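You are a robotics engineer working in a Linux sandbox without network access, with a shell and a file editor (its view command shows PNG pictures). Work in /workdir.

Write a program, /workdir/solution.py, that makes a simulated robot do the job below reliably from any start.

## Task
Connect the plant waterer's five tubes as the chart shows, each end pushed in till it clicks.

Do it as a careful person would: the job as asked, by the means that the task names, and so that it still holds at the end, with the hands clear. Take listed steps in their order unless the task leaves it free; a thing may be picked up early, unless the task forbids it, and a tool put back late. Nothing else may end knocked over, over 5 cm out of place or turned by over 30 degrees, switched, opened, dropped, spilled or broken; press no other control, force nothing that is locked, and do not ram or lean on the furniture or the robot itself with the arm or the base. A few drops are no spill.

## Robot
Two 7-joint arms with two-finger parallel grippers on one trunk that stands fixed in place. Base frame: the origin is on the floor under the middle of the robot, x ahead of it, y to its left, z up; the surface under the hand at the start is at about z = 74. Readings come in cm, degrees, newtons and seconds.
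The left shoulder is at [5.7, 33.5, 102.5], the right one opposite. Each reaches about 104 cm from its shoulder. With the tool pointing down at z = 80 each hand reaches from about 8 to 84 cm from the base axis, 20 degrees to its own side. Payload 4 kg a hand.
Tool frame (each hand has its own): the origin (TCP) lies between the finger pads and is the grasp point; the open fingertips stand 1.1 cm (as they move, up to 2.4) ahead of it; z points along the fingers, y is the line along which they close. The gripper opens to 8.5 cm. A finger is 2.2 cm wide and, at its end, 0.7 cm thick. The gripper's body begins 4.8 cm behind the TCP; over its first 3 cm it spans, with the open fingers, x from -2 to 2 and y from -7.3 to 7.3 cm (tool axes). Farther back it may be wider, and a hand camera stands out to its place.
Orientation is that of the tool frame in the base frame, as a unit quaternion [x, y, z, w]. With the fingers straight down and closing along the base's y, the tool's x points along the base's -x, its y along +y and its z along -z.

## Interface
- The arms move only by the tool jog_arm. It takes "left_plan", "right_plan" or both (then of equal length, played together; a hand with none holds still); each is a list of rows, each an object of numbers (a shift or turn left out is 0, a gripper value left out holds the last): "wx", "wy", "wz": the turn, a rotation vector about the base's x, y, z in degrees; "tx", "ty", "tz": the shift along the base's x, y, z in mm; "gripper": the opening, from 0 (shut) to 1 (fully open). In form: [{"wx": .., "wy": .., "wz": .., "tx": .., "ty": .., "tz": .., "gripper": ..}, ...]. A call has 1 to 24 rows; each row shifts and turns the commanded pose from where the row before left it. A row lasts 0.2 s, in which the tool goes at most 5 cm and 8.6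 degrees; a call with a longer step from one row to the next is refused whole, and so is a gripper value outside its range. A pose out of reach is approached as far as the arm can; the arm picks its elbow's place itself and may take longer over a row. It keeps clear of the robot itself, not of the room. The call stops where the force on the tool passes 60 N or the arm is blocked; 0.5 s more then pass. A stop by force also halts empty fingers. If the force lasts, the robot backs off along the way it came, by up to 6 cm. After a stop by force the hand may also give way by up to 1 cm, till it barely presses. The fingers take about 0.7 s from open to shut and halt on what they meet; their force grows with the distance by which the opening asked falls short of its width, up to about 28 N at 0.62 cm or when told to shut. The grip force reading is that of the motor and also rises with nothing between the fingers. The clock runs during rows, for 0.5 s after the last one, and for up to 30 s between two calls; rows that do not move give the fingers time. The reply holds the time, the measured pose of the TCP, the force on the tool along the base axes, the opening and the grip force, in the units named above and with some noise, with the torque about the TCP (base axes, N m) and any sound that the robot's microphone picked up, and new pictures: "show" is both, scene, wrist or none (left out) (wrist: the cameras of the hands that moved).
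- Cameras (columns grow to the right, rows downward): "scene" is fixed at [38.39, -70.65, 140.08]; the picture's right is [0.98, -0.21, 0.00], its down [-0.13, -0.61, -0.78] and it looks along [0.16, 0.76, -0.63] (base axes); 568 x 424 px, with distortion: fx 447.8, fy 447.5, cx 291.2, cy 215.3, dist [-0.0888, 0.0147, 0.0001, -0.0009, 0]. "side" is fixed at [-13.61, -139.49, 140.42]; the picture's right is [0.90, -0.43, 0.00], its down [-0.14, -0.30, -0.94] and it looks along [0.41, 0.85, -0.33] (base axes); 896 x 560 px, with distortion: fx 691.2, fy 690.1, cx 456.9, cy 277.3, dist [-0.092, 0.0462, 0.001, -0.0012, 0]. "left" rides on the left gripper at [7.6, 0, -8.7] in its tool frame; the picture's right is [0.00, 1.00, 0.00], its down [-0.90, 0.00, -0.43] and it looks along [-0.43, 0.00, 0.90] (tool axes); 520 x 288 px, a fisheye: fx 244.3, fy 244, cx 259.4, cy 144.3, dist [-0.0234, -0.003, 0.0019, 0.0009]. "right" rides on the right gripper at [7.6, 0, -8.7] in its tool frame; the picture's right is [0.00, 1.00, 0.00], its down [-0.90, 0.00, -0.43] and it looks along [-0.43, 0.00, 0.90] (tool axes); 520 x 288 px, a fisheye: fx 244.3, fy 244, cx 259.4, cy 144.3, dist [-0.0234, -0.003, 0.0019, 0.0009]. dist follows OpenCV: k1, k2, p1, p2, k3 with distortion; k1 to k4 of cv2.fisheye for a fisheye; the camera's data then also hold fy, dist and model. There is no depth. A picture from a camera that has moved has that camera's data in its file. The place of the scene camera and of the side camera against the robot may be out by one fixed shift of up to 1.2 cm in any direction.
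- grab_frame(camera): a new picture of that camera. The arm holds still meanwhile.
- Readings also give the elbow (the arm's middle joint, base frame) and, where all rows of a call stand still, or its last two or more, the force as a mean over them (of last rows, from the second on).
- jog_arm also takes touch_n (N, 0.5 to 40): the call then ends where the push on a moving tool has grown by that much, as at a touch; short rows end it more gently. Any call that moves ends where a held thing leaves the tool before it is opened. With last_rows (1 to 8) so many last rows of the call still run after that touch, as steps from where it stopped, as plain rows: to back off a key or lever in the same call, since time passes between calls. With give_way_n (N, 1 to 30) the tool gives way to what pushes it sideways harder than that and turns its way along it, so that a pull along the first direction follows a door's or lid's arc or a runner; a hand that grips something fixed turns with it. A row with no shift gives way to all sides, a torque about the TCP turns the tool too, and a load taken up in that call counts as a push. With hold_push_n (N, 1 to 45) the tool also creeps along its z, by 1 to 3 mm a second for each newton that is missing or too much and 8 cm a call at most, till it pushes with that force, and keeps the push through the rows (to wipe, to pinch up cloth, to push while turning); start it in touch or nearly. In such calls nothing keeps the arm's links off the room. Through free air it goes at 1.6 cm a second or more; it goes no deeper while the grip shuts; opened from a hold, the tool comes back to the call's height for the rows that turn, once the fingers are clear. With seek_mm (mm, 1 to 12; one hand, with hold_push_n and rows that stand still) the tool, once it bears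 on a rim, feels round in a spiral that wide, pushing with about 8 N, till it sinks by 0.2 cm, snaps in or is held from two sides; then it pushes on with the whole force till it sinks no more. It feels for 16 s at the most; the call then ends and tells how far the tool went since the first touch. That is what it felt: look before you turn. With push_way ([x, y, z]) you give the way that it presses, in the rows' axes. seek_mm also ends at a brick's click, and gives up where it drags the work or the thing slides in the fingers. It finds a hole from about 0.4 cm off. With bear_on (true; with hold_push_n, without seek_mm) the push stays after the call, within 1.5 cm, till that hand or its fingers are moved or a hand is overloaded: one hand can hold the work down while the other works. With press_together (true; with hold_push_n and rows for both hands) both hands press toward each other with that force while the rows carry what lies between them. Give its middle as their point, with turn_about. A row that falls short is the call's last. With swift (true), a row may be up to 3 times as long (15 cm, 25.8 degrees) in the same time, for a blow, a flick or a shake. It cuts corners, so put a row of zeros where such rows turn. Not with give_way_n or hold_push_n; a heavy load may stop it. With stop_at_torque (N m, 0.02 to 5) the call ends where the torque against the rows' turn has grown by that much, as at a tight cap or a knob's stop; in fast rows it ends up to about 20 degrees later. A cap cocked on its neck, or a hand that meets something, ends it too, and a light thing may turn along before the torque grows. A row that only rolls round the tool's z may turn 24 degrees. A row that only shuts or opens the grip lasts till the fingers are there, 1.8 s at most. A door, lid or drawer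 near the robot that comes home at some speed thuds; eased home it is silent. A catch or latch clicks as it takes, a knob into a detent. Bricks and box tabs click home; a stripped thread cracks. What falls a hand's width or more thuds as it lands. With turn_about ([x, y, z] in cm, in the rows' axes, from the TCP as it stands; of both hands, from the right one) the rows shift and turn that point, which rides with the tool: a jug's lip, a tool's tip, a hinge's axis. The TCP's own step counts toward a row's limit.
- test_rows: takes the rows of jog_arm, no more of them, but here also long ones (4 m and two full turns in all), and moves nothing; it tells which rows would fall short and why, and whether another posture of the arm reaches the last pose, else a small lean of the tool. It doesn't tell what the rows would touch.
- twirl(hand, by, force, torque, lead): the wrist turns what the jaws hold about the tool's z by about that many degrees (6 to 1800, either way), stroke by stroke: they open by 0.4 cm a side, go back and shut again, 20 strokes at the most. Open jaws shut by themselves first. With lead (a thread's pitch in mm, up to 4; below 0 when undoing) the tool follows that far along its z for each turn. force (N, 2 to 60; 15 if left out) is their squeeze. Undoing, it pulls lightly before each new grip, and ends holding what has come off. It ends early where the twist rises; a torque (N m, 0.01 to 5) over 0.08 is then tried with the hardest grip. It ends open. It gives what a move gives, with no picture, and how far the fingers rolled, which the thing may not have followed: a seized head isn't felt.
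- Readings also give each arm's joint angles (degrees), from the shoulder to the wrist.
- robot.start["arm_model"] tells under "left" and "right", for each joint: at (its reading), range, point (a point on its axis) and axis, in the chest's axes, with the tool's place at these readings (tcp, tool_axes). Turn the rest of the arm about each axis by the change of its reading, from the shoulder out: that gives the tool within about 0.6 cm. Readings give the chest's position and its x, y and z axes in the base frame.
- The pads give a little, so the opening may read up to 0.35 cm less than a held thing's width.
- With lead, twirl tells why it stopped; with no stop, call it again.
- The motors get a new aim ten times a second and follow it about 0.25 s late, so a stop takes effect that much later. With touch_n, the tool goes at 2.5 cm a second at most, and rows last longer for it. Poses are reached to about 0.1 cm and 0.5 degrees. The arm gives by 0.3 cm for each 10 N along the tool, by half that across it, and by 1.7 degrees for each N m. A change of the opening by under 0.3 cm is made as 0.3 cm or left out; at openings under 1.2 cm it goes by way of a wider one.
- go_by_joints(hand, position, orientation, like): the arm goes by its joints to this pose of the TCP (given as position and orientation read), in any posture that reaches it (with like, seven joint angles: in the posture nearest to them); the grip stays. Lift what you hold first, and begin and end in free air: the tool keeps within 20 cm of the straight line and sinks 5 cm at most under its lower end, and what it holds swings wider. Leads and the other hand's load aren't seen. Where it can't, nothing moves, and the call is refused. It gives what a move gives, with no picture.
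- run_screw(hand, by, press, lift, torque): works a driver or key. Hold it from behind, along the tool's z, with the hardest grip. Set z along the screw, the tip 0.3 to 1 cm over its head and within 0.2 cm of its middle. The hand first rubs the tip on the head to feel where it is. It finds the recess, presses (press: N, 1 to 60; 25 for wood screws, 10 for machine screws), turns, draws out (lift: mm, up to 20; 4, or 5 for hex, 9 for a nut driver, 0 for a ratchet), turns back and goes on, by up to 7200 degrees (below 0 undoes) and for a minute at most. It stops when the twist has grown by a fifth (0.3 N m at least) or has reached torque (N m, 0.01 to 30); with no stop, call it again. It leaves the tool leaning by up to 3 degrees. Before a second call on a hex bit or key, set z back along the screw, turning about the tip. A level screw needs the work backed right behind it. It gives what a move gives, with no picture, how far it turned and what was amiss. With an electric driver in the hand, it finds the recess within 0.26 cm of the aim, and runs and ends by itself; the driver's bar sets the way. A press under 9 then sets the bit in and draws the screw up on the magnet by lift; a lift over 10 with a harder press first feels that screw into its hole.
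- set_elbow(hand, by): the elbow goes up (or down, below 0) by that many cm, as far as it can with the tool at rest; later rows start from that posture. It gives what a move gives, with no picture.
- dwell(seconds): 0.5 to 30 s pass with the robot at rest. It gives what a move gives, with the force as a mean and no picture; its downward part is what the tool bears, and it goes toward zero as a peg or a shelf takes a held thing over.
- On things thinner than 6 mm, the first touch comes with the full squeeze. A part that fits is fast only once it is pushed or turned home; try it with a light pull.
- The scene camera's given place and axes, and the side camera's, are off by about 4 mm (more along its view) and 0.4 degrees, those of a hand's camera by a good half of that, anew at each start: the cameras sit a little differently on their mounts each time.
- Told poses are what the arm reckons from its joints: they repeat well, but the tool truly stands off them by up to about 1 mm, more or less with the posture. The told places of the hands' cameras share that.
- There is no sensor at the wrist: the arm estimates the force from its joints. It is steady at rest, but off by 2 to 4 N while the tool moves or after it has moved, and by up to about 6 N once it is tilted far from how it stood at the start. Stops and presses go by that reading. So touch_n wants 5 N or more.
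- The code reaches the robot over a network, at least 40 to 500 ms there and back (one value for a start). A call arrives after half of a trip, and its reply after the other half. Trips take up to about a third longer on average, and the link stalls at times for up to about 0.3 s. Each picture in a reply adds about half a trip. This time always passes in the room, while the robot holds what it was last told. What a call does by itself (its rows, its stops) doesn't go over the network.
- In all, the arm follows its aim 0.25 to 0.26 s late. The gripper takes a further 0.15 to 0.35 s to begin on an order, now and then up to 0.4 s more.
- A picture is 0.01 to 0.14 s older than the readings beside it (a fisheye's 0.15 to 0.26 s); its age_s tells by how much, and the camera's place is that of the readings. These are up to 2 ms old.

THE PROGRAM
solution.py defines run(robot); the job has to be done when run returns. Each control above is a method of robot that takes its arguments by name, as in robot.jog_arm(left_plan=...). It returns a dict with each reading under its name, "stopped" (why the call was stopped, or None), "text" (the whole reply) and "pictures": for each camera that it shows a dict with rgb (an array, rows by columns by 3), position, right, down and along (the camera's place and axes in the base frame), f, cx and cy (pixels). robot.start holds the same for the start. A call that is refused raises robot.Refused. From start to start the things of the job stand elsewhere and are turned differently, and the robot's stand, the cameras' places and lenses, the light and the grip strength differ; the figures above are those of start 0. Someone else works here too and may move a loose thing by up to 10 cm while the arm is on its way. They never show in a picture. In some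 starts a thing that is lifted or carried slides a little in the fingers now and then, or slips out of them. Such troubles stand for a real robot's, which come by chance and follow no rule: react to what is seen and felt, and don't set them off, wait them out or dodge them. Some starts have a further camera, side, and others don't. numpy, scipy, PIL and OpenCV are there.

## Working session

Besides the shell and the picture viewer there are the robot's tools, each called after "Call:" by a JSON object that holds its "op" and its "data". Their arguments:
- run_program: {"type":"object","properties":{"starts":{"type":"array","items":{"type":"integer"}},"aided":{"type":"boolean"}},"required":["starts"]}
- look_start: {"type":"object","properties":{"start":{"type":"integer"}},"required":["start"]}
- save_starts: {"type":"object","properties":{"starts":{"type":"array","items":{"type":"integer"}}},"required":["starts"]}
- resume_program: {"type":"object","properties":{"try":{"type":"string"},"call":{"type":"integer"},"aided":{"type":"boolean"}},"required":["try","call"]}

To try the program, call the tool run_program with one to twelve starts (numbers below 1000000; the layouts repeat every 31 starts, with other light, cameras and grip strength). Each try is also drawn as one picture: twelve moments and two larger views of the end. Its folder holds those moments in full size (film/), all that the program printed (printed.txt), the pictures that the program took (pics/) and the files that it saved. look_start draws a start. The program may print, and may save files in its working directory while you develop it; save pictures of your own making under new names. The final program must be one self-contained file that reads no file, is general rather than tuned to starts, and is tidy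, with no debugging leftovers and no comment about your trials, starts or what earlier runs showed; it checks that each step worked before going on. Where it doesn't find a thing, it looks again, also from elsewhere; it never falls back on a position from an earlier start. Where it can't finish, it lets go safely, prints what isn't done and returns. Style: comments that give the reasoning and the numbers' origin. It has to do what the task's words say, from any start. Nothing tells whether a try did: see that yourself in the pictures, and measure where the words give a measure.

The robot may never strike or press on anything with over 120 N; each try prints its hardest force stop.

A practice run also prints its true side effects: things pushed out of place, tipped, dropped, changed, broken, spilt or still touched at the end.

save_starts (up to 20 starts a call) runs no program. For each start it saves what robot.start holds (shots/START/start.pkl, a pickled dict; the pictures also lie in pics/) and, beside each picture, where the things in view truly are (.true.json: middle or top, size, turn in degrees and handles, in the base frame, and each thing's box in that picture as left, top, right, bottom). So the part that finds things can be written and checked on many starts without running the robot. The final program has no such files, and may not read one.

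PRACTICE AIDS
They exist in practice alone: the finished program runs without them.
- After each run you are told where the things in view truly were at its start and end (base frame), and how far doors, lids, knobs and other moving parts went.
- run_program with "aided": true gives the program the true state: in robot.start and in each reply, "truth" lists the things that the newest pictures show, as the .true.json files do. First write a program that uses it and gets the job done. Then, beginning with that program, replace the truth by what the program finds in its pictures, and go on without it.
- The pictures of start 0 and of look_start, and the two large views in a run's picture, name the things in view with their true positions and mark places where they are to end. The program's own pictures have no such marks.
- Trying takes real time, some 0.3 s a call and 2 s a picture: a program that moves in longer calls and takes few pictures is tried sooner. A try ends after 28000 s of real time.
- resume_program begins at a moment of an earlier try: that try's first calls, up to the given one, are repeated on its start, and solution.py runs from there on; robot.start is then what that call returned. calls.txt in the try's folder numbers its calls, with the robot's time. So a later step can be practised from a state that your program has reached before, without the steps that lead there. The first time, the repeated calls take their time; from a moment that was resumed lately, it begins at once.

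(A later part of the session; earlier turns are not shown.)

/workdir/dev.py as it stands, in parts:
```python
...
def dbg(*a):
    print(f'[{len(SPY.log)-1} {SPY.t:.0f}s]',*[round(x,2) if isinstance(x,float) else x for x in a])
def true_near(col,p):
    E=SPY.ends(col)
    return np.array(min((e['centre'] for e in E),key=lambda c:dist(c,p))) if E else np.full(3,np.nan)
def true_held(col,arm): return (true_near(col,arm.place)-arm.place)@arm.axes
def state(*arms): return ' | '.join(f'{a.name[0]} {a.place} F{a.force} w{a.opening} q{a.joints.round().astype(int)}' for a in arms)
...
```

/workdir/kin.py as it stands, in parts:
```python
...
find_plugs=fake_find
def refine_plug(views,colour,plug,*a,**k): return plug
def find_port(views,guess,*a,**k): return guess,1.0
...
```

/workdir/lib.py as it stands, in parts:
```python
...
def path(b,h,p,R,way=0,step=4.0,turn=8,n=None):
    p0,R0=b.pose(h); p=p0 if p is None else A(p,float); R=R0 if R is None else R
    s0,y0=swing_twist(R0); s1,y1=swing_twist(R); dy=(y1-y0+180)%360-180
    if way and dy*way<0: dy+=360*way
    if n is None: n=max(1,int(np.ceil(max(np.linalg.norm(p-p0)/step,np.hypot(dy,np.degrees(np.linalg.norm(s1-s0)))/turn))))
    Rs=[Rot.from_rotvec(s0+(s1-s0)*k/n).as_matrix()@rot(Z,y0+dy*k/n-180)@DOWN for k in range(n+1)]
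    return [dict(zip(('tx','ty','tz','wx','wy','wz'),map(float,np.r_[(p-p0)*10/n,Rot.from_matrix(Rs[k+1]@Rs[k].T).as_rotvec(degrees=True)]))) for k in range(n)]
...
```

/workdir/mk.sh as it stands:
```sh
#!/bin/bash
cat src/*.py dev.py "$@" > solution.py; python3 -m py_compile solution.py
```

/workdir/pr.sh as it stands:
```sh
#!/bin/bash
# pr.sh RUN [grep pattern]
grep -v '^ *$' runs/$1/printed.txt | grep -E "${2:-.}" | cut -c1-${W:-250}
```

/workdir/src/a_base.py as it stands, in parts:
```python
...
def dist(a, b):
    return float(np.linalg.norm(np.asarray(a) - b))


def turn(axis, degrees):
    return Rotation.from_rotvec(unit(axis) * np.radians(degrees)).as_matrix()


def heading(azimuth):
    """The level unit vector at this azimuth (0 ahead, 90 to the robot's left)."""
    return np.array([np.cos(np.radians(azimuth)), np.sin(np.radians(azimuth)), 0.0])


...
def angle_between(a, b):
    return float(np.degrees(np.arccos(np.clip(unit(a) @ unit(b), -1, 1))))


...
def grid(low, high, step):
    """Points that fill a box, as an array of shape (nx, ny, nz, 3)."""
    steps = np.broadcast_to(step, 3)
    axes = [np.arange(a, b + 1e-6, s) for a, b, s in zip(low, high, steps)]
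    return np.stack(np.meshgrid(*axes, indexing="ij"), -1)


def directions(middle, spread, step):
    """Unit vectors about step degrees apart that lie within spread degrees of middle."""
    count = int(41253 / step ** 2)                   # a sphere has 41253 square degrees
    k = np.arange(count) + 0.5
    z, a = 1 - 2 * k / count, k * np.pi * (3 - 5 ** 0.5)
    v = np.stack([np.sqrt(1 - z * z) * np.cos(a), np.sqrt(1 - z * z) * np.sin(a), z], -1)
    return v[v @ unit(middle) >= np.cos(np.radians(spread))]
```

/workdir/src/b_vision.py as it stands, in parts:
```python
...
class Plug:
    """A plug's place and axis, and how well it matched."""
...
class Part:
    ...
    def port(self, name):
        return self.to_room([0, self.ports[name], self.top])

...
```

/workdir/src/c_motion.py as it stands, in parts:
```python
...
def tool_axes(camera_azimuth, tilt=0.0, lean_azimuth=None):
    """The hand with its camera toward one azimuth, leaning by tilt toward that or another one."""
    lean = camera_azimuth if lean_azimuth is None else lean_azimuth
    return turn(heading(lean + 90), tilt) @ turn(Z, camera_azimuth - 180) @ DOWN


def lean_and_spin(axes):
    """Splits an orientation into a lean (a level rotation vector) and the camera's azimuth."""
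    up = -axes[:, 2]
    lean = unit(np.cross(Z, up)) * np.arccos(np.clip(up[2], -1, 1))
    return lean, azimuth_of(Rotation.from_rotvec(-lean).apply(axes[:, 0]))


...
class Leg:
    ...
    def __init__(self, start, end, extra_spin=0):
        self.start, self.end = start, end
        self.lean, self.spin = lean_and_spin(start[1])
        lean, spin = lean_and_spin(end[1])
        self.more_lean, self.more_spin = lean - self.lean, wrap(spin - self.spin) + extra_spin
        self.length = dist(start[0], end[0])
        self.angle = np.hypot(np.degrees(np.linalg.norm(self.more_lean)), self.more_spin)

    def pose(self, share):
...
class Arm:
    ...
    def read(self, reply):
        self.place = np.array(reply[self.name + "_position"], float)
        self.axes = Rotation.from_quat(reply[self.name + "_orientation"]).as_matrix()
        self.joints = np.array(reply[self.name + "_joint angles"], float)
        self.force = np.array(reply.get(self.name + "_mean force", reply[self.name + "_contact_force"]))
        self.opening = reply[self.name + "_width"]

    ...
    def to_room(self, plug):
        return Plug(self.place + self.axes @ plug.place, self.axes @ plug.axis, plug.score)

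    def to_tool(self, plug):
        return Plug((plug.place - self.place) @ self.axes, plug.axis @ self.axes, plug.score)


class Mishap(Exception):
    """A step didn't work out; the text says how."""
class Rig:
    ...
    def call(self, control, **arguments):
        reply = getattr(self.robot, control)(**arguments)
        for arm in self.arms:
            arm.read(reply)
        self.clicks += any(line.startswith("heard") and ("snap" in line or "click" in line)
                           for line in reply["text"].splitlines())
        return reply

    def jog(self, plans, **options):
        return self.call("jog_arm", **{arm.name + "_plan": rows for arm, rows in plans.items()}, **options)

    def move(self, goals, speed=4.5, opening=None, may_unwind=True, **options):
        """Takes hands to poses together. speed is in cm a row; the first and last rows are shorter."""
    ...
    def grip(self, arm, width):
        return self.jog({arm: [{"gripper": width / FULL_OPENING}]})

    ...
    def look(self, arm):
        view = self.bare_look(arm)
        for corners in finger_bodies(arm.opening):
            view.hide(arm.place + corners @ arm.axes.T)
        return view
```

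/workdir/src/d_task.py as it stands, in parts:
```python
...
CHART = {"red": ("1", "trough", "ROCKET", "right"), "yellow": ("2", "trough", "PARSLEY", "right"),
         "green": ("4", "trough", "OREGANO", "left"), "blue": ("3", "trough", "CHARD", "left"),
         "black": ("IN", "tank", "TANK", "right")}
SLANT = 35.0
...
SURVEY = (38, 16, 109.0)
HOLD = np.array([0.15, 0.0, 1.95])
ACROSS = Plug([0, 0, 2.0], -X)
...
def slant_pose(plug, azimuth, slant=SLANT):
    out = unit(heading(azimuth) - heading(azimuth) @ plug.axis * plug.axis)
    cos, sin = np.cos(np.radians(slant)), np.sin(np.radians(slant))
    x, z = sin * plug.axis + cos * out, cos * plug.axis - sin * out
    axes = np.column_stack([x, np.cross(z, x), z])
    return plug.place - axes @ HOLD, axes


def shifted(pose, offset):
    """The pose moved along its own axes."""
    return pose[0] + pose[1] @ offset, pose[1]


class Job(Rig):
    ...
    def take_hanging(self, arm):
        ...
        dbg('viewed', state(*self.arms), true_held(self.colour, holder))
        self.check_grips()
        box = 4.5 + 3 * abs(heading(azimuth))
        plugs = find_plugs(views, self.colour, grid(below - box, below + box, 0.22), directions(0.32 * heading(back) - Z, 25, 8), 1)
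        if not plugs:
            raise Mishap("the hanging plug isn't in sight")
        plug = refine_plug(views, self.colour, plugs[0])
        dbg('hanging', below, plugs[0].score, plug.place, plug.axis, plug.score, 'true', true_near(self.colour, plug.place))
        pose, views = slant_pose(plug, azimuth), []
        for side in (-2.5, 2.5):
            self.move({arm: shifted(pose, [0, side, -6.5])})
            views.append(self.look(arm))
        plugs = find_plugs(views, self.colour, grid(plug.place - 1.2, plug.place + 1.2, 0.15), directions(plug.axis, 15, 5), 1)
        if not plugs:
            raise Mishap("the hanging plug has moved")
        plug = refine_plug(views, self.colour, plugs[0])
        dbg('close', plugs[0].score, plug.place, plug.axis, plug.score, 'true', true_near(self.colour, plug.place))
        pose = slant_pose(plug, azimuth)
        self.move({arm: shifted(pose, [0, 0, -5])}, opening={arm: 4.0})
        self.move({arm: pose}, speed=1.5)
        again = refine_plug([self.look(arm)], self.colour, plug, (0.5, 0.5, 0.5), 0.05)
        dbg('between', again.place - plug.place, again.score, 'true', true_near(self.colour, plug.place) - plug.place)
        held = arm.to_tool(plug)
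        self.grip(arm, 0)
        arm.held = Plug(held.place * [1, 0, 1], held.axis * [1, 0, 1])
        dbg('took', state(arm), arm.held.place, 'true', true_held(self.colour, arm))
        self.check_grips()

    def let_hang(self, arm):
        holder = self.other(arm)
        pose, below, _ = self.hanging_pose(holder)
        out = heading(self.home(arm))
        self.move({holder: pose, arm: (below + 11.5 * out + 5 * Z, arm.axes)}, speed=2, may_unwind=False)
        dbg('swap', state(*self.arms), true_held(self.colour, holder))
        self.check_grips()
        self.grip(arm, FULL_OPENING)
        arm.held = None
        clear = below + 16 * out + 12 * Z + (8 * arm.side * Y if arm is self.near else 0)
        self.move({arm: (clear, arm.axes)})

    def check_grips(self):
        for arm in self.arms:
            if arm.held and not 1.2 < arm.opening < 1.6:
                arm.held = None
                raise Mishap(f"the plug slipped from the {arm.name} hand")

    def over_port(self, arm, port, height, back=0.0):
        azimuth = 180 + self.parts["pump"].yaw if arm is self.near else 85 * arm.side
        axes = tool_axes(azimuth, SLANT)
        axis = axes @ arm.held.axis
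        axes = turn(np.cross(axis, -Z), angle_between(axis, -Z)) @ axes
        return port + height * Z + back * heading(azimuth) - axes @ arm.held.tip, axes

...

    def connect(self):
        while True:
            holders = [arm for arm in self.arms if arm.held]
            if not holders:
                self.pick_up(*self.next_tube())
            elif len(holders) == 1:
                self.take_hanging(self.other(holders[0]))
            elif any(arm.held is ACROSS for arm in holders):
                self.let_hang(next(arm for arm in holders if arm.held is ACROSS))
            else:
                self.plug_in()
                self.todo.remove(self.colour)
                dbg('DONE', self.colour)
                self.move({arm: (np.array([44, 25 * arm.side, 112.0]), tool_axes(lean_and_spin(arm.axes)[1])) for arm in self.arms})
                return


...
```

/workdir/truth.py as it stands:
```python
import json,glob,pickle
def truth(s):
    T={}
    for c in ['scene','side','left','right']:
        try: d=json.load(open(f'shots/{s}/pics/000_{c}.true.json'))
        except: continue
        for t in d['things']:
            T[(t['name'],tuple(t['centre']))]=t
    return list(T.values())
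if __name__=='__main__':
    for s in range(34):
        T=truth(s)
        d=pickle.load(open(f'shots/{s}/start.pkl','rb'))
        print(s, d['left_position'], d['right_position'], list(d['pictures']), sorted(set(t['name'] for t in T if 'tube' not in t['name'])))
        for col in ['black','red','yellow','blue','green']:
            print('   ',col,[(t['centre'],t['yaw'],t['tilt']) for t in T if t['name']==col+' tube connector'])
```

View /workdir/runs/011_start5/film.png

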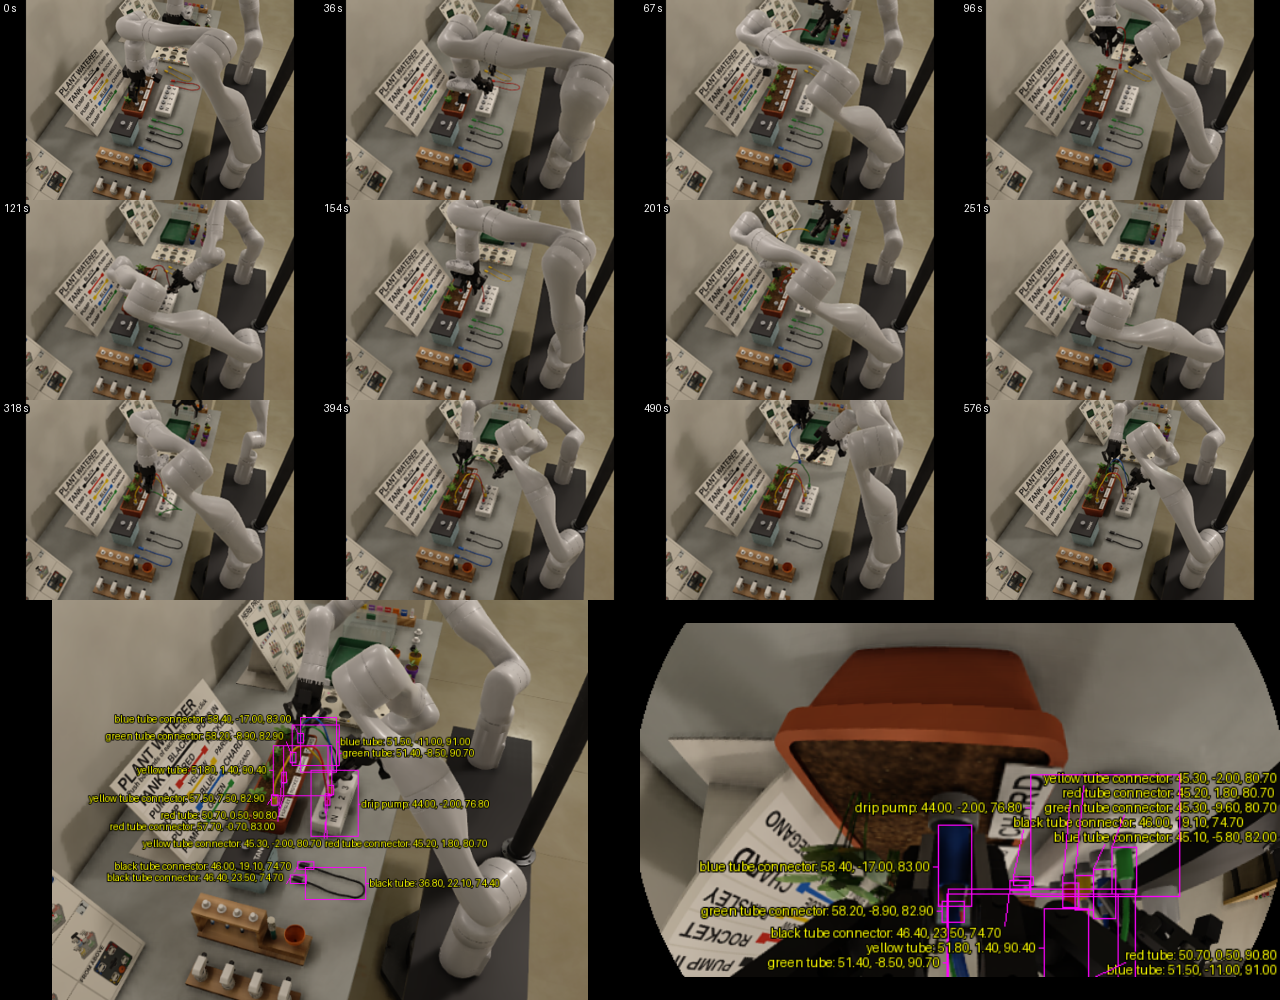

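```bash
cd /workdir && W=230 ./pr.sh 011_start5 | head -70
```

```text
[10 12s] mount [0.17 0.   0.24] 0.73
[10 12s] mount [0.06 0.16 0.35] 0.92
[10 12s] pump 0.76 [44.5 -2.6 79. ] 0.0
[10 12s] trough 0.87 [57.6 -3.8 81.2] 3.0
[10 12s] tank 0.69 [57.7 24.5 84.6] -3.0
[12 17s] found {'red': [(array([ 44.7 , -15.35]), 1.0, 0.0), (array([ 45. , -19.7]), 0.97, 0.0), (array([ 40.5 , -15.65]), 0.42, 0.0)], 'yellow': [(array([ 51.15, -26.75]), 1.0, 0.0), (array([ 49.65, -30.95]), 1.0, 0.0), (array([ 
[19 38s] near 1.0 [ 45.1  -19.61  74.68] [ 1.    0.07 -0.  ] 1.0 true [ 45.3 -19.6  74.7]
[22 43s] picked r [ 45.15 -19.64  76.7 ] F[-0.03 -1.12 -0.07] w1.4 q[-13  51 -50 111  56  46 116] [-0.16 -0.07  2.  ]
[31 69s] viewed l [ 45.63  10.62 112.46] F[ 0.4 -0.2  2.3] w8.53 q[ -42   27  -75   88   -4   66 -118] | r [ 40.81  -0.35 121.3 ] F[-2.4  0.6 -0.5] w1.4 q[ 10  22 -76  72  51  94 -74] [-0.08 -0.02  1.92]
[31 69s] hanging [ 50.    0.  102.5] 1.0 [ 50.49  -4.   101.91] [-0.32 -0.09 -0.94] 1.0 true [ 50.5  -3.8 102.1]
[35 73s] close 1.0 [ 50.48  -3.89 102.04] [-0.31 -0.12 -0.94] 1.0 true [ 50.5  -3.8 102.1]
[38 77s] between [ 0.01  0.04 -0.  ] 1.0 true [0.02 0.09 0.06]
[39 79s] took l [ 50.9   -2.69 103.55] F[ 1.27 -0.04  0.91] w1.4 q[ -13   49  -60   74   -3   63 -130] [ 0.19 -0.    1.91] true [0.19 0.05 1.86]
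[40 82s] swap l [ 49.77   9.8  117.51] F[-0.5 -1.   1.1] w1.4 q[  13   34  -42   43   25  112 -143] | r [ 39.86   1.46 107.49] F[ 0.8 -0.6  0.2] w1.4 q[ 13  26 -71  94  56  77 -92] [ 0.21 -0.    1.82]
[48 102s] viewed l [ 49.77   9.77 117.52] F[-0.1 -1.7  1.1] w1.4 q[  13   34  -42   42   25  112 -143] | r [ 40.97  -2.52 112.45] F[-0.8 -2.3 -1.9] w8.47 q[ -1  15 -75  96  50  71 101] [0.25 0.   1.83]
[48 102s] hanging [ 51.38   2.38 102.5 ] 1.0 [ 46.49   2.67 103.96] [-0.01  0.29 -0.96] 0.97 true [ 46.6   2.7 104. ]
[52 106s] close 1.0 [ 46.52   2.7  103.93] [-0.03  0.29 -0.96] 0.97 true [ 46.6   2.7 104. ]
[55 110s] between [ 0.24  0.09 -0.13] 0.91 true [-0.12 -0.    0.07]
[56 112s] took r [ 45.53   2.05 105.61] F[-3.08 -1.08  0.36] w1.4 q[ -3  21 -67 106  58  44  86] [0.14 0.   2.03] true [ 0.28 -0.01  1.85]
[57 115s] over l [ 57.61   2.74 103.78] F[-0.3  1.5  2.3] w1.4 q[ -14   47  -60   69    9   66 -117] | r [ 41.99   1.31 103.82] F[-0.6 -0.2 -1.5] w1.4 q[ 20  25 -59 100  60  70  81] [0.2  0.05 1.91] [ 0.31 -0.01  1.88]
[65 121s] port [57.38  0.32 81.8 ] [57.73  0.71 81.72] 0.96
[65 121s] port [44.5   1.22 79.6 ] [45.12  1.75 79.46] 0.65
[68 127s] hover l [57.8   1.6  85.82] F[ 1.9 -0.3  0. ] w1.4 q[ -12   60  -54   81   16   45 -114] | r [44.12  1.73 83.55] F[-2.4 -0.7 -0.1] w1.4 q[ 30  46 -44 113  89  59  49] [0.2  0.08 1.84] [ 0.27 -0.03  1.94]
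   [69 130.1] jog_arm stopped: stopped in row 12 (left hand): the force on the tool changed by as much as was asked; the commanded pose now lies on the row's line, as far along as the tool got | []
[69 130s] pushed left [-0.03 -0.19 -0.64] [-1.4 -0.3 -0.3] 0.0 0 [0.15 0.02 1.91]
   [70 138.0] jog_arm stopped: stopped in row 4 (left hand): it sank and bears again, or is held from two sides; the commanded pose is now the measured one | ['the left tool went since the first touch: [-0.16, -0.27, -0.13]', 'hea
[70 138s] sought [-0.18 -0.47 -0.79] [-0.41  1.43  9.24]
   [71 140.5] jog_arm stopped: stopped in row 9 (left hand): the force on the tool changed by as much as was asked; the commanded pose now lies on the row's line, as far along as the tool got | []
[71 140s] pushed left [-0.2  -0.43 -0.88] [1.1 1.1 1.2] 0.0 1 [0.23 0.1  1.92]
   [72 144.1] jog_arm stopped: stopped in row 13 (right hand): the force on the tool changed by as much as was asked; the commanded pose now lies on the row's line, as far along as the tool got | ['heard: snap']
[72 144s] pushed right [ 0.22  0.04 -0.88] [-1.  -0.7  1.5] -0.3 1 [0.31 0.   1.88]
[76 152s] DONE red
[79 156s] found {'yellow': [(array([ 49.65, -30.95]), 1.0, 0.0), (array([ 51.15, -26.75]), 1.0, 0.0), (array([ 45.6 , -29.45]), 0.5, 0.0)], 'black': [(array([ 24.6, -18.8]), 0.62, 0.86), (array([22.8, -9.5]), 0.52, 0.75), (array([
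[86 167s] near 1.0 [ 51.17 -26.63  74.66] [ 0.94 -0.34  0.01] 1.0 true [ 51.4 -26.7  74.7]
[89 174s] picked r [ 51.18 -26.48  76.74] F[-0.67  0.23  1.01] w1.4 q[-22  54 -49 103  53  50 106] [-0.25 -0.02  2.04]
[98 199s] viewed l [ 45.63  10.67 112.47] F[ 3.5 -1.   0.3] w8.53 q[ -42   27  -75   88   -4   66 -118] | r [ 40.8   -0.33 121.35] F[-1.3 -0.7 -0.5] w1.4 q[  9  25 -82  72  56  97 -78] [-0.24 -0.    2.  ]
[98 199s] hanging [ 50.    0.  102.5] 1.0 [ 49.73   4.01 101.94] [-0.33  0.05 -0.94] 1.0 true [ 49.7   4.1 102.1]
[102 203s] close 1.0 [ 49.67   4.02 101.97] [-0.32  0.05 -0.94] 1.0 true [ 49.7   4.1 102.1]
[105 207s] between [ 0.05 -0.25 -0.01] 0.88 true [0.03 0.08 0.13]
[106 209s] took l [ 50.23   4.95 103.66] F[1.22 0.79 0.88] w1.4 q[ -15   46  -58   71    2   76 -130] [0.11 0.   1.92] true [0.19 0.   1.93]
[107 212s] swap l [ 49.83   9.82 117.48] F[-2.1 -2.   0.1] w1.4 q[  12   34  -44   43   26  112 -144] | r [ 39.86   1.38 107.42] F[-2.3 -0.8 -0.7] w1.4 q[ 11  30 -78  94  60  82 -95] [0.19 0.03 1.89]
[115 232s] viewed l [ 49.82   9.79 117.44] F[ 0.3 -2.8  0.4] w1.4 q[  12   34  -44   43   26  112 -144] | r [ 40.9   -2.62 112.51] F[-2.5 -0.3 -1.2] w8.53 q[ -2  15 -76  97  50  70 100] [0.21 0.05 1.95]
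[115 232s] hanging [ 51.38   2.38 102.5 ] 1.0 [ 47.98   1.87 102.15] [-0.04  0.29 -0.96] 1.0 true [ 48.1   1.9 102.2]
[119 236s] close 0.98 [ 47.92   1.88 102.22] [-0.02  0.29 -0.96] 0.95 true [ 48.1   1.9 102.2]
[122 240s] between [ 0.37  0.11 -0.12] 0.94 true [ 0.18  0.02 -0.02]
[123 242s] took r [ 46.96   1.38 103.87] F[-1.29 -0.45  0.17] w1.4 q[ -5  24 -70 108  65  44  82] [ 0.11 -0.    1.92] true [ 0.01 -0.09  2.09]
[124 244s] over l [ 57.17  10.99 103.88] F[ 1.  -1.   1.2] w1.4 q[ -25   46  -63   72    8   69 -111] | r [ 42.01  -2.6  103.7 ] F[-1.9  0.5 -2.3] w1.4 q[  9  22 -66 106  60  66  82] [0.14 0.01 1.95] [ 0.06 -0.01  2.02]
[132 251s] port [56.95  8.56 81.8 ] [57.84  8.53 81.68] 0.89
[132 251s] port [44.5 -2.6 79.6] [45.16 -2.04 79.44] 0.74
[135 257s] hover l [57.95  9.55 85.74] F[0.9 0.9 1.4] w1.4 q[ -22   59  -56   84   15   47 -108] | r [44.11 -2.   83.47] F[ 0.6  0.1 -0.1] w1.4 q[ 24  45 -47 119  92  58  46] [0.15 0.03 1.89] [-0.04 -0.    2.05]
   [136 260.1] jog_arm stopped: stopped in row 14 (left hand): the force on the tool changed by as much as was asked; the commanded pose now lies on the row's line, as far along as the tool got | ['heard: snap']
[136 260s] pushed left [-0.01 -0.07 -0.82] [ 1.8 -0.4  2.5] 1.4 1 [0.18 0.07 1.93]
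   [137 263.4] jog_arm stopped: stopped in row 12 (right hand): the force on the tool changed by as much as was asked; the commanded pose now lies on the row's line, as far along as the tool got | ['heard: snap']
[137 263s] pushed right [-0.05  0.04 -0.78] [-1.4 -1.1  2.6] 0.2 1 [0.05 0.   2.04]
[141 270s] DONE yellow
[145 288s] found {'green': [(array([47.55, 16.1 ]), 0.95, 0.0), (array([47.1 , 11.75]), 0.9, 0.02)], 'blue': [(array([48.  , 29.15]), 0.99, 0.05), (array([48.45, 33.35]), 0.84, 0.13), (array([44.4, 29.6]), 0.44, 0.0)], 'black': [(
[152 309s] near 1.0 [47.6  15.86 74.67] [ 1.   -0.08  0.01] 1.0 true [47.8 15.8 74.7]
[155 315s] picked l [47.6  15.88 76.66] F[-1.2  -0.09  1.61] w1.4 q[ -8  54 -50 104  54  50 116] [-0.2   0.04  1.96]
[164 340s] viewed l [ 40.81   0.32 121.37] F[-1.8 -0.5  0.4] w1.4 q[ 10  22 -76  72  51  94 -74] | r [ 53.65 -10.91 112.42] F[-1.4 -2.2 -0.7] w8.53 q[ -29   36  -66   72    2   73 -119] [-0.2  -0.01  1.93]
[164 340s] hanging [ 50.    0.  102.5] 1.0 [ 50.71   4.48 101.97] [-0.28  0.08 -0.96] 0.98 true [ 50.6   4.1 102.1]
[168 345s] close 1.0 [ 50.61   4.35 102.03] [-0.28  0.07 -0.96] 1.0 true [ 50.6   4.1 102.1]
[171 349s] between [-0.03  0.2  -0.03] 0.97 true [-0.01 -0.25  0.07]
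[172 351s] took r [ 51.06   3.31 103.58] F[-1.46 -3.12  0.92] w1.4 q[ -10   47  -59   72    0   64 -131] [0.13 0.   1.93] true [ 0.34 -0.04  1.68]
[173 354s] swap l [ 39.9   -1.38 107.49] F[-1.4  1.5  1.4] w1.4 q[ 12  26 -72  95  56  77 -92] | r [ 49.74  -9.86 117.48] F[-0.1 -1.3 -1.4] w1.4 q[  13   33  -41   43   24  111 -143] [0.37 0.05 1.7 ]
[181 374s] viewed l [ 40.23  -5.45 112.48] F[-0.8  0.   0.8] w8.53 q[ 20  27 -71  85  60  84  91] | r [ 49.74  -9.88 117.47] F[-0.3 -1.2  0.1] w1.4 q[  13   33  -41   43   24  111 -143] [0.36 0.05 1.69]
[181 374s] hanging [ 51.38  -2.38 102.5 ] 1.0 [ 46.11  -3.21 104.66] [ 0.02 -0.3  -0.95] 1.0 true [ 46.1  -3.3 104.7]
[185 378s] close 1.0 [ 46.37  -3.3  104.49] [-0.   -0.31 -0.95] 1.0 true [ 46.1  -3.3 104.7]
[188 382s] between [0.11 0.   0.04] 0.81 true [-0.27  0.    0.21]
[189 384s] took l [ 45.37  -2.68 106.11] F[-1.89  0.28  1.35] w1.35 q[ -5  24 -76 107  67  49  78] [0.14 0.   1.96] true [ 0.26 -0.    1.65]
[190 387s] over l [ 41.9  -10.28 103.8 ] F[-1.2 -1.3  1.3] w1.35 q[ 33  37 -59  85  68  82  78] | r [ 57.97 -10.36 103.82] F[-2.2  0.   2. ] w1.4 q[ -23   46  -60   70    6   70 -109] [ 0.26 -0.02  1.77] [0.4  0.01 1.71]
```

```bash
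cd /workdir && python - <<'EOF'
import re
p='src/c_motion.py'; s=open(p).read()
s=s.replace("""        self.angle = np.hypot(np.degrees(np.linalg.norm(self.more_lean)), self.more_spin)
""","""        # Lean and spin add up unevenly, so the angle is reckoned at the fastest rate on the way.
        steps = Rotation.from_matrix([self.pose(share)[1] for share in np.linspace(0, 1, 9)])
        self.angle = 8 * np.degrees((steps[1:] * steps[:-1].inv()).magnitude().max())
""")
open(p,'w').write(s)

p='src/d_task.py'; s=open(p).read()
s=s.replace("HOLD = np.array([0.15, 0.0, 1.95])","HOLD = np.array([0.1, 0.0, 1.9])")
a=s.index("        pose, views = slant_pose(plug, azimuth), []\n")
b=s.index("    def let_hang")
s=s[:a]+'''        pose = slant_pose(plug, azimuth)
        for side in (-3.8, 3.8):
            self.move({arm: shifted(pose, [0, side, -6.5])})
            views.append(self.look(arm))
        self.check_grips()
        plugs = find_plugs(views[2:], self.colour, grid(plug.place - 1.2, plug.place + 1.2, 0.15), directions(plug.axis, 15, 5), 1)
        if not plugs:
            raise Mishap("the hanging plug has moved")
        close = refine_plug(views[2:], self.colour, plugs[0])
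        views = views if dist(close.place, plug.place) < 0.6 else views[2:]
        plug = refine_plug(views, self.colour, close)
        dbg('close', plugs[0].score, close.place, len(views), plug.place, plug.axis, plug.score, 'true', true_near(self.colour, plug.place) - plug.place)
        pose = slant_pose(plug, azimuth)
        self.move({arm: shifted(pose, [0, 0, -5])}, opening={arm: 4.0})
        self.move({arm: pose}, speed=1.5)
        again = refine_plug(views + [self.look(arm)], self.colour, plug)
        dbg('between', again.place - plug.place, again.score, 'true', true_near(self.colour, plug.place) - plug.place)
        held = arm.to_tool(again)
        self.grip(arm, 0)
        arm.held = Plug(held.place * [1, 0, 1], held.axis * [1, 0, 1])
        dbg('took', state(arm), arm.held.place, 'true', true_held(self.colour, arm))
        self.check_grips()

'''+s[b:]
a=s.index("    def over_port")
b=s.index("    def connect")
s=s[:a]+'''    def target(self, arm):
        inlet, part, outlet, _ = CHART[self.colour]
        return (self.parts["pump"], inlet) if arm is self.near else (self.parts[part], outlet)

    def approach(self, arm):
        part = self.target(arm)[0]
        if arm is self.near:
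            return 180 + part.yaw
        return part.yaw + 112 * arm.side if part is self.parts["trough"] else 95 * arm.side

    def over_port(self, arm, height, back=0.0, side=0.0):
        (part, name), azimuth = self.target(arm), self.approach(arm)
        axes = tool_axes(azimuth, SLANT)
        axis = axes @ arm.held.axis
        axes = turn(np.cross(axis, -Z), angle_between(axis, -Z)) @ axes
        tip = part.port(name) + height * Z + back * heading(azimuth) + side * heading(azimuth + 90)
        return tip - axes @ arm.held.tip, axes

    def plug_in(self):
        arms = self.near, self.far
        self.move({arm: self.over_port(arm, 100 - self.target(arm)[0].top, 2.5) for arm in arms}, speed=2, may_unwind=False)
        dbg('over', state(*self.arms), *[true_held(self.colour, a) for a in self.arms])
        views = {arm: [] for arm in arms}
        for height, side in ((10, 0), (4.5, 3.5), (4.5, -3.5)):
            self.check_grips()
            self.move({arm: self.over_port(arm, height, 2.5, side) for arm in arms}, speed=2, may_unwind=False)
            for arm in arms:
                views[arm].append(self.look(arm))
        for arm in arms:
            part, name = self.target(arm)
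            place, share = find_port(views[arm], part.port(name), 1.5)
            dbg('port', part.port(name), place, share)
            part.place = part.place + (place - part.port(name)) * [1, 1, 0]
        for height, back, speed in ((4.0, 2.5, 2), (3.5, 0, 2), (0.3, 0, 1)):
            self.move({arm: self.over_port(arm, height, back) for arm in arms}, speed=speed, may_unwind=False)
        dbg('hover', state(*self.arms), *[true_held(self.colour, a) for a in self.arms])
        self.check_grips()
        for arm in arms:
            self.push_home(arm)
        for arm in arms:
            self.grip(arm, 2.2)
            arm.held = None
        self.move({arm: shifted(arm.pose, [0, 0, -6]) for arm in arms}, speed=1.5)
        self.move({arm: (np.r_[arm.place[:2], 104.0], tool_axes(lean_and_spin(arm.axes)[1], 25)) for arm in arms})

    def push_home(self, arm):
        clicks, (part, name) = self.clicks, self.target(arm)
        for back, side in ((0, 0), (0.3, 0), (-0.3, 0), (0, 0.25), (0, -0.25), (0.55, 0), (-0.55, 0), (0, 0)):
            depth = (arm.to_room(arm.held).tip - part.port(name))[2]
            self.move({arm: self.over_port(arm, min(depth + 0.25, 0.3), back, side)}, speed=0.5, may_unwind=False)
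            if self.clicks == clicks:
                self.jog({arm: [{"tz": -2.0}] * 16}, touch_n=22)
            dbg('pushed', arm.name, (back, side), arm.to_room(arm.held).tip - part.port(name), arm.force, arm.opening, self.clicks - clicks, true_held(self.colour, arm))
            self.check_grips()
            if self.clicks > clicks:
                return
        raise Mishap("the plug didn't click")

'''+s[b:]
open(p,'w').write(s)

p='dev.py'; s=open(p).read()
s=s.replace("""            return r
        return g""","""            s.watch(r)
            return r
        return g
    def watch(s,r):
        hands=[np.array(r[a+'_position']) for a in('left','right') if a+'_position' in r]
        for t in r.get('truth',[]):
            if 'connector' in t['name'] or 'centre' not in t: continue
            c=np.array(t['centre']); old=s.seen.setdefault(t['name'],[])
            if 'tube' in t['name'] and (c[2]>75.2 or old and old[0][2]>75.2): s.seen[t['name']]=[c]; continue
            if old and min(dist(c,o) for o in old)>1.2 and ('tube' in t['name'] or t['name'] in('drip pump','herb trough','water tank')):
                print(f'   [{len(s.log)-1} {s.t}] MOVED',t['name'],old[0],'->',c,'hands',*hands); old.clear()
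            if not old or min(dist(c,o) for o in old)>1.2: old.append(c)""")
s=s.replace("s.t=0\n","s.t=0; s.seen={}; s.watch(robot.start)\n")
open(p,'w').write(s)
EOF
python - <<'EOF'
import sys; sys.path.insert(0,'/workdir')
from truth import truth
print(sorted(set(t['name'] for t in truth(0))))
print([t for t in truth(0) if 'tube' not in t['name']][:6])
EOF
sed -i "s/\[{\"tz\": -2.0}\] \* 16}, touch_n=22/[{\"tz\": -2.0}] * 16}, touch_n=22/" src/d_task.py; timeout 550 python kin.py 'range(0,8)' 0
```

```text
['black tube', 'black tube connector', 'blue tube', 'blue tube connector', 'dip tube', 'green tube', 'green tube connector', 'red tube', 'red tube connector', 'yellow tube', 'yellow tube connector']
[]
start 0 time 574 gbj 20 bad 1
    red take_hanging:878 jog r[ 41.   4. 112.] q[  3.  11. -66. 102.  49.  51.  89.] out 7 q2min 8 gap 5.7 miss 0.0 
start 1 time 588 gbj 20 bad 1
    yellow take_hanging:878 jog r[ 41.   4. 112.] q[  3.  11. -66. 102.  49.  51.  89.] out 7 q2min 8 gap 5.7 miss 0.0 
start 2 time 578 gbj 21 bad 1
     survey:71 jog l[ 45.  16. 109.] q[-35.  14. -81.  99.  32.  65. 127.] out 9 r[ 45. -16. 109.] q[-25.   7. -62.  99.  22.  61. 136.] out 4 q2min 7 gap 20.0 miss 0.1 
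start 3 time 589 gbj 22 bad 2
     survey:71 jog l[ 45.  16. 109.] q[-35.  14. -81.  99.  32.  65. 127.] out 9 r[ 45. -16. 109.] q[-27.   8. -65.  99.  23.  61. 135.] out 5 q2min 8 gap 20.0 miss 0.1 
    red take_hanging:878 jog r[ 41.   4. 112.] q[  3.  11. -66. 102.  50.  51.  88.] out 7 q2min 8 gap 5.7 miss 0.0 
start 4 time 574 gbj 20 bad 2
    yellow let_hang:909 jog r[ 35.  -7. 114.] q[-12.  -5. -66.  97.  21.  67. -58.] out -4 q2min -5 gap 7.2 miss 0.1 
    yellow take_hanging:878 jog r[ 41.   4. 112.] q[  3.  11. -66. 102.  50.  51.  88.] out 7 q2min 8 gap 5.7 miss 0.0 
start 5 time 575 gbj 20 bad 2
    red take_hanging:878 jog r[ 41.   4. 112.] q[  3.  11. -66. 102.  50.  51.  88.] out 7 q2min 8 gap 5.7 miss 0.0 
    yellow take_hanging:878 jog r[ 41.   4. 112.] q[  3.  11. -66. 102.  50.  51.  88.] out 7 q2min 8 gap 5.7 miss 0.0 
start 6 time 574 gbj 20 bad 0
start 7 time 590 gbj 21 bad 1
    red let_hang:909 jog r[ 35.  -7. 114.] q[ -7.  -4. -62.  97.  22.  67. -59.] out -3 q2min -4 gap 7.2 miss 0.0 
```

```bash
cd /workdir && python - <<'EOF'
p='dev.py'; s=open(p).read()
s=s.replace("""            if old and min(dist(c,o) for o in old)>1.2 and ('tube' in t['name'] or t['name'] in('drip pump','herb trough','water tank')):
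""","""            if not old and 'tube' not in t['name']: print(f'   [{len(s.log)-1} {s.t}] NEW',t['name'],c)
            if old and min(dist(c,o) for o in old)>1.2:
""")
open(p,'w').write(s)
EOF
./mk.sh
```

```text
(no output)
```

Call:
{"op": "run_program", "data": {"starts": [0,1,2,5,6,8,10,11,12,13,15,16], "aided": true}}

```text
start 0: the program ran to its end; ended at 610 s after 357 calls; force stops 0; side effects: none; picture: runs/015_start0/film.png
truly, at the start (base frame, cm): blue tube middle [51.4, 34.1, 74.4]; blue tube connector middle [61.3, 33.8, 74.7], turned -113.0 degrees; blue tube connector middle [59.6, 29.7, 74.7], turned -113.0 degrees; black tube middle [44.3, 21.4, 74.4]; black tube connector middle [53.5, 24.5, 74.7], turned -85.0 degrees; black tube connector middle [53.9, 20.1, 74.7], turned -85.0 degrees; green tube middle [37.8, 13.8, 74.4]; green tube connector middle [47.0, 16.7, 74.7], turned -86.0 degrees; green tube connector middle [47.4, 12.3, 74.7], turned -86.0 degrees; red tube middle [38.6, -17.4, 74.4]; red tube connector middle [48.2, -16.2, 74.7], turned -96.0 degrees; red tube connector middle [47.8, -20.6, 74.7], turned -96.0 degrees; yellow tube middle [44.1, -24.4, 74.4]; yellow tube connector middle [53.4, -26.9, 74.7], turned -118.0 degrees; yellow tube connector middle [51.4, -30.8, 74.7], turned -118.0 degrees; dip tube middle [55.2, 40.5, 79.9], turned 90.0 degrees
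truly, at the end (base frame, cm): blue tube middle [56.8, -10.3, 89.2]; blue tube connector middle [62.7, -19.1, 83.0], turned 131.0 degrees; blue tube connector middle [49.8, -5.1, 80.7], turned 116.0 degrees; black tube middle [57.5, 12.0, 91.1]; black tube connector middle [65.7, 19.3, 86.3], turned -119.0 degrees; black tube connector middle [50.1, 6.3, 80.8], turned -83.0 degrees; green tube middle [56.0, -9.6, 90.7]; green tube connector middle [49.7, -8.9, 80.8], turned -38.0 degrees; green tube connector middle [63.3, -11.0, 82.9], turned -7.0 degrees; red tube middle [56.6, -0.7, 90.4]; red tube connector middle [50.0, 2.5, 80.7], turned 64.0 degrees; red tube connector middle [63.8, -2.8, 82.9], turned 40.0 degrees; yellow tube middle [56.7, 1.4, 90.5]; yellow tube connector middle [49.9, -1.3, 80.7], turned 64.0 degrees; yellow tube connector middle [64.3, 5.3, 82.9], turned 41.0 degrees; dip tube middle [55.2, 40.5, 79.9], turned 90.0 degrees
                                                                                                                                                                                                                                                                                                                                                                                                                                                                                                                                                                                                                                                                                                                                                                                                                                                                                                                                                                                                                                                                                                                                                                                                                                                                                                                                                                                                                                                                                     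                                                                                                                                                                                                                                                                                                                                                                                                                                                                                                                                                                                                                                                                                                                                                                                                                                                                                                                                                                                                                                                                                
real 1271 sim 610.1 calls 357

start 1: the program ran to its end; ended at 49 s after 17 calls; force stops 0; side effects: wt trough is still touched; picture: runs/015_start1/film.png
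truly, at the start (base frame, cm): blue tube middle [40.3, 39.8, 74.4]; blue tube connector middle [49.5, 42.7, 74.7], turned -86.0 degrees; blue tube connector middle [49.8, 38.3, 74.7], turned -86.0 degrees; black tube middle [34.8, 30.2, 74.4]; black tube connector middle [43.5, 34.4, 74.7], turned -77.0 degrees; black tube connector middle [44.5, 30.1, 74.7], turned -77.0 degrees; green tube middle [37.7, 23.8, 74.4]; green tube connector middle [47.0, 26.2, 74.7], turned -89.0 degrees; green tube connector middle [47.1, 21.8, 74.7], turned -89.0 degrees; red tube middle [34.5, -7.0, 74.5]; red tube connector middle [44.1, -4.8, 74.7], turned -89.0 degrees; red tube connector middle [43.8, -9.7, 74.7], turned -93.0 degrees; yellow tube middle [35.6, -10.1, 74.4]; yellow tube connector middle [44.8, -14.1, 74.7], turned -128.0 degrees; yellow tube connector middle [40.0, -19.0, 74.7], turned -139.0 degrees; dip tube middle [53.8, 50.5, 79.9], turned 90.0 degrees
truly, at the end (base frame, cm): blue tube middle [40.3, 39.8, 74.4]; blue tube connector middle [49.5, 42.7, 74.7], turned -86.0 degrees; blue tube connector middle [49.8, 38.3, 74.7], turned -86.0 degrees; black tube middle [34.8, 30.2, 74.4]; black tube connector middle [43.5, 34.4, 74.7], turned -77.0 degrees; black tube connector middle [44.5, 30.1, 74.7], turned -77.0 degrees; green tube middle [37.7, 23.8, 74.4]; green tube connector middle [47.0, 26.2, 74.7], turned -89.0 degrees; green tube connector middle [47.1, 21.8, 74.7], turned -89.0 degrees; red tube middle [34.5, -7.0, 74.5]; red tube connector middle [44.1, -4.8, 74.7], turned -89.0 degrees; red tube connector middle [43.8, -9.7, 74.7], turned -93.0 degrees; yellow tube middle [35.6, -10.1, 74.4]; yellow tube connector middle [44.8, -14.1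, 74.7], turned -128.0 degrees; yellow tube connector middle [40.0, -19.0, 74.7], turned -139.0 degrees; herb trough middle [59.1, 4.8, 79.7], turned -88.0 degrees
                                                                                                                                                                                                                                                                                                                                                                                                                                                                                                                                                                                                                                                                                                                                                                                                                                                                                                                                                                                                                                                                                                                                                                                                                                                                                                                                                                                                                                                                                                                                                                                                                                                                                                                                                                                                                                                                                                                                                                                                                                                                                                                                                                                                                                                                                                                            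                                                                                                                                                                                                                                             
real 49 sim 49.3 calls 17

start 2: the program ran to its end; ended at 624 s after 355 calls; force stops 0; side effects: none; picture: runs/015_start2/film.png
truly, at the start (base frame, cm): blue tube middle [38.9, 27.1, 74.4]; blue tube connector middle [48.5, 28.1, 74.7], turned -98.0 degrees; blue tube connector middle [48.0, 23.7, 74.7], turned -97.0 degrees; black tube middle [36.5, 17.7, 74.4]; black tube connector middle [45.9, 20.2, 74.7], turned -89.0 degrees; black tube connector middle [46.0, 15.7, 74.7], turned -89.0 degrees; green tube middle [35.5, 8.1, 74.4]; green tube connector middle [44.7, 11.3, 74.7], turned -84.0 degrees; green tube connector middle [45.1, 6.9, 74.7], turned -84.0 degrees; red tube middle [38.7, -24.2, 74.4]; red tube connector middle [47.8, -20.7, 74.7], turned -83.0 degrees; red tube connector middle [48.3, -25.1, 74.7], turned -83.0 degrees; yellow tube middle [27.8, -37.8, 74.3]; yellow tube connector middle [36.3, -33.2, 74.7], turned -75.0 degrees; yellow tube connector middle [37.4, -37.4, 74.7], turned -75.0 degrees; sealed water tank middle [58.9, 18.7, 79.6], turned -103.0 degrees
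truly, at the end (base frame, cm): blue tube middle [53.0, -16.4, 89.7]; blue tube connector middle [59.4, -24.2, 82.9], turned 140.0 degrees; blue tube connector middle [45.5, -10.6, 80.7], turned 118.0 degrees; black tube middle [52.2, 8.7, 90.4]; black tube connector middle [59.4, 18.5, 86.4], turned -120.0 degrees; black tube connector middle [45.2, 0.8, 80.7], turned -68.0 degrees; green tube middle [51.5, -15.8, 90.6]; green tube connector middle [45.6, -14.4, 80.7], turned -32.0 degrees; green tube connector middle [59.3, -16.0, 82.9], turned -4.0 degrees; red tube middle [52.0, -5.0, 90.6]; red tube connector middle [59.2, -7.8, 82.9], turned -174.0 degrees; red tube connector middle [45.3, -3.0, 80.7], turned -142.0 degrees; yellow tube middle [51.7, -3.4, 90.6]; yellow tube connector middle [59.2, 0.4, 82.9], turned -176.0 degrees; yellow tube connector middle [45.4, -6.8, 80.8], turned -142.0 degrees; dip tube middle [50.2, 35.5, 79.9], turned 90.0 degrees
                                                                                                                                                                                                                                                                                                                                                                                                                                                                                                                                                                                                                                                                                                                                                                                                                                                                                                                                                                                                                                                                                                                                                                                                                                                                                                                                                                                                                                                                         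                                                                                                                                                                                                                                                                                                                                                                                                                                                                                                                                                                                                                                                                                                                                                                                                                                                                                                                                                                                                                                                                                            
real 1249 sim 624.0 calls 355

start 5: the program ran to its end; ended at 436 s after 222 calls; force stops 0; side effects: cd stand is still touched; picture: runs/015_start5/film.png
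truly, at the start (base frame, cm): blue tube middle [39.2, 32.2, 74.4]; blue tube connector middle [48.8, 33.6, 74.7], turned -95.0 degrees; blue tube connector middle [48.4, 29.2, 74.7], turned -95.0 degrees; black tube middle [36.8, 22.1, 74.4]; black tube connector middle [46.4, 23.5, 74.7], turned -95.0 degrees; black tube connector middle [46.0, 19.1, 74.7], turned -95.0 degrees; green tube middle [38.2, 14.3, 74.4]; green tube connector middle [47.8, 15.8, 74.7], turned -95.0 degrees; green tube connector middle [47.5, 11.4, 74.7], turned -94.0 degrees; red tube middle [35.8, -18.1, 74.4]; red tube connector middle [45.0, -15.2, 74.7], turned -86.0 degrees; red tube connector middle [45.3, -19.6, 74.7], turned -86.0 degrees; yellow tube middle [41.8, -25.6, 74.4]; yellow tube connector middle [51.4, -26.7, 74.7], turned -110.0 degrees; yellow tube connector middle [49.9, -30.8, 74.7], turned -109.0 degrees; sealed water tank middle [57.7, 24.4, 79.6], turned -90.0 degrees
truly, at the end (base frame, cm): blue tube middle [39.2, 32.2, 74.4]; blue tube connector middle [48.8, 33.6, 74.7], turned -95.0 degrees; blue tube connector middle [48.4, 29.2, 74.7], turned -95.0 degrees; black tube middle [36.8, 22.1, 74.4]; black tube connector middle [46.4, 23.5, 74.7], turned -95.0 degrees; black tube connector middle [46.0, 19.1, 74.7], turned -95.0 degrees; green tube middle [51.0, -8.5, 90.7]; green tube connector middle [45.2, -9.6, 80.7], turned -32.0 degrees; green tube connector middle [58.2, -7.6, 82.9], turned 2.0 degrees; red tube middle [50.8, 1.4, 90.8]; red tube connector middle [57.7, 0.6, 82.9], turned -173.0 degrees; red tube connector middle [45.2, 1.8, 80.7], turned -145.0 degrees; yellow tube middle [51.6, 2.1, 90.4]; yellow tube connector middle [45.2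, -2.0, 80.7], turned 65.0 degrees; yellow tube connector middle [57.3, 8.7, 82.9], turned 44.0 degrees; dip tube middle [50.2, 40.5, 79.9], turned 90.0 degrees
                                                                                                                                                                                                                                                                                                                                                                                                                                                                                                                                                                                                                                                                                                                                                                                                                                                                                                                                                                                                                                                                                                                                                                                                                                                                                                                                                                                                                                                                                                                                                                                                                                                                                                                                                                                                                                                                                                                                                                                                                                                                                                                                                                                                                                                                                                                               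                                                                                                                                                                                                                                       
real 819 sim 436.2 calls 222

start 6: the program ran to its end; ended at 597 s after 355 calls; force stops 0; side effects: none; picture: runs/015_start6/film.png
truly, at the start (base frame, cm): blue tube middle [38.9, 28.6, 74.4]; blue tube connector middle [48.5, 28.6, 74.7], turned -103.0 degrees; blue tube connector middle [47.5, 24.3, 74.7], turned -103.0 degrees; black tube middle [33.7, 18.1, 74.4]; black tube connector middle [43.3, 19.2, 74.7], turned -97.0 degrees; black tube connector middle [42.8, 14.9, 74.7], turned -97.0 degrees; green tube middle [34.3, 10.8, 74.4]; green tube connector middle [44.0, 10.7, 74.7], turned -104.0 degrees; green tube connector middle [42.9, 6.4, 74.7], turned -104.0 degrees; red tube middle [38.8, -20.8, 74.4]; red tube connector middle [48.5, -20.9, 74.7], turned -104.0 degrees; red tube connector middle [47.4, -25.2, 74.7], turned -104.0 degrees; yellow tube middle [38.3, -32.0, 74.4]; yellow tube connector middle [47.9, -30.9, 74.7], turned -97.0 degrees; yellow tube connector middle [47.4, -35.2, 74.7], turned -97.0 degrees; herb trough middle [59.1, -9.9, 79.6], turned -92.0 degrees
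truly, at the end (base frame, cm): blue tube middle [51.6, -15.6, 90.3]; blue tube connector middle [57.1, -22.1, 82.9], turned 136.0 degrees; blue tube connector middle [45.1, -11.2, 80.7], turned 115.0 degrees; black tube middle [53.0, 7.5, 90.7]; black tube connector middle [46.3, 0.1, 80.7], turned 67.0 degrees; black tube connector middle [59.4, 17.4, 86.4], turned 29.0 degrees; green tube middle [50.2, -14.8, 90.8]; green tube connector middle [44.7, -15.0, 80.7], turned -44.0 degrees; green tube connector middle [57.4, -13.9, 83.0], turned -9.0 degrees; red tube middle [51.4, -5.8, 90.7]; red tube connector middle [45.9, -3.7, 80.7], turned 61.0 degrees; red tube connector middle [57.7, -5.8, 83.0], turned 42.0 degrees; yellow tube middle [51.5, -3.2, 90.5]; yellow tube connector middle [45.5, -7.4, 80.7], turned 59.0 degrees; yellow tube connector middle [58.0, 2.4, 82.9], turned 41.0 degrees; dip tube middle [50.2, 35.5, 79.9], turned 90.0 degrees
                                                                                                                                                                                                                                                                                                                                                                                                                                                                                                                                                                                                                                                                                                                                                                                                                                                                                                                                                                                                                                                                                                                                                                                                                                                                                                                                                                                                                                                                                    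                                                                                                                                                                                                                                                                                                                                                                                                                                                                                                                                                                                                                                                                                                                                                                                                                                                                                                                                                                                                                                                                                 
real 1214 sim 597.2 calls 355

start 8: the program ran to its end; ended at 378 s after 228 calls; force stops 1, the hardest at 60 N; side effects: wt tank is still touched; picture: runs/015_start8/film.png
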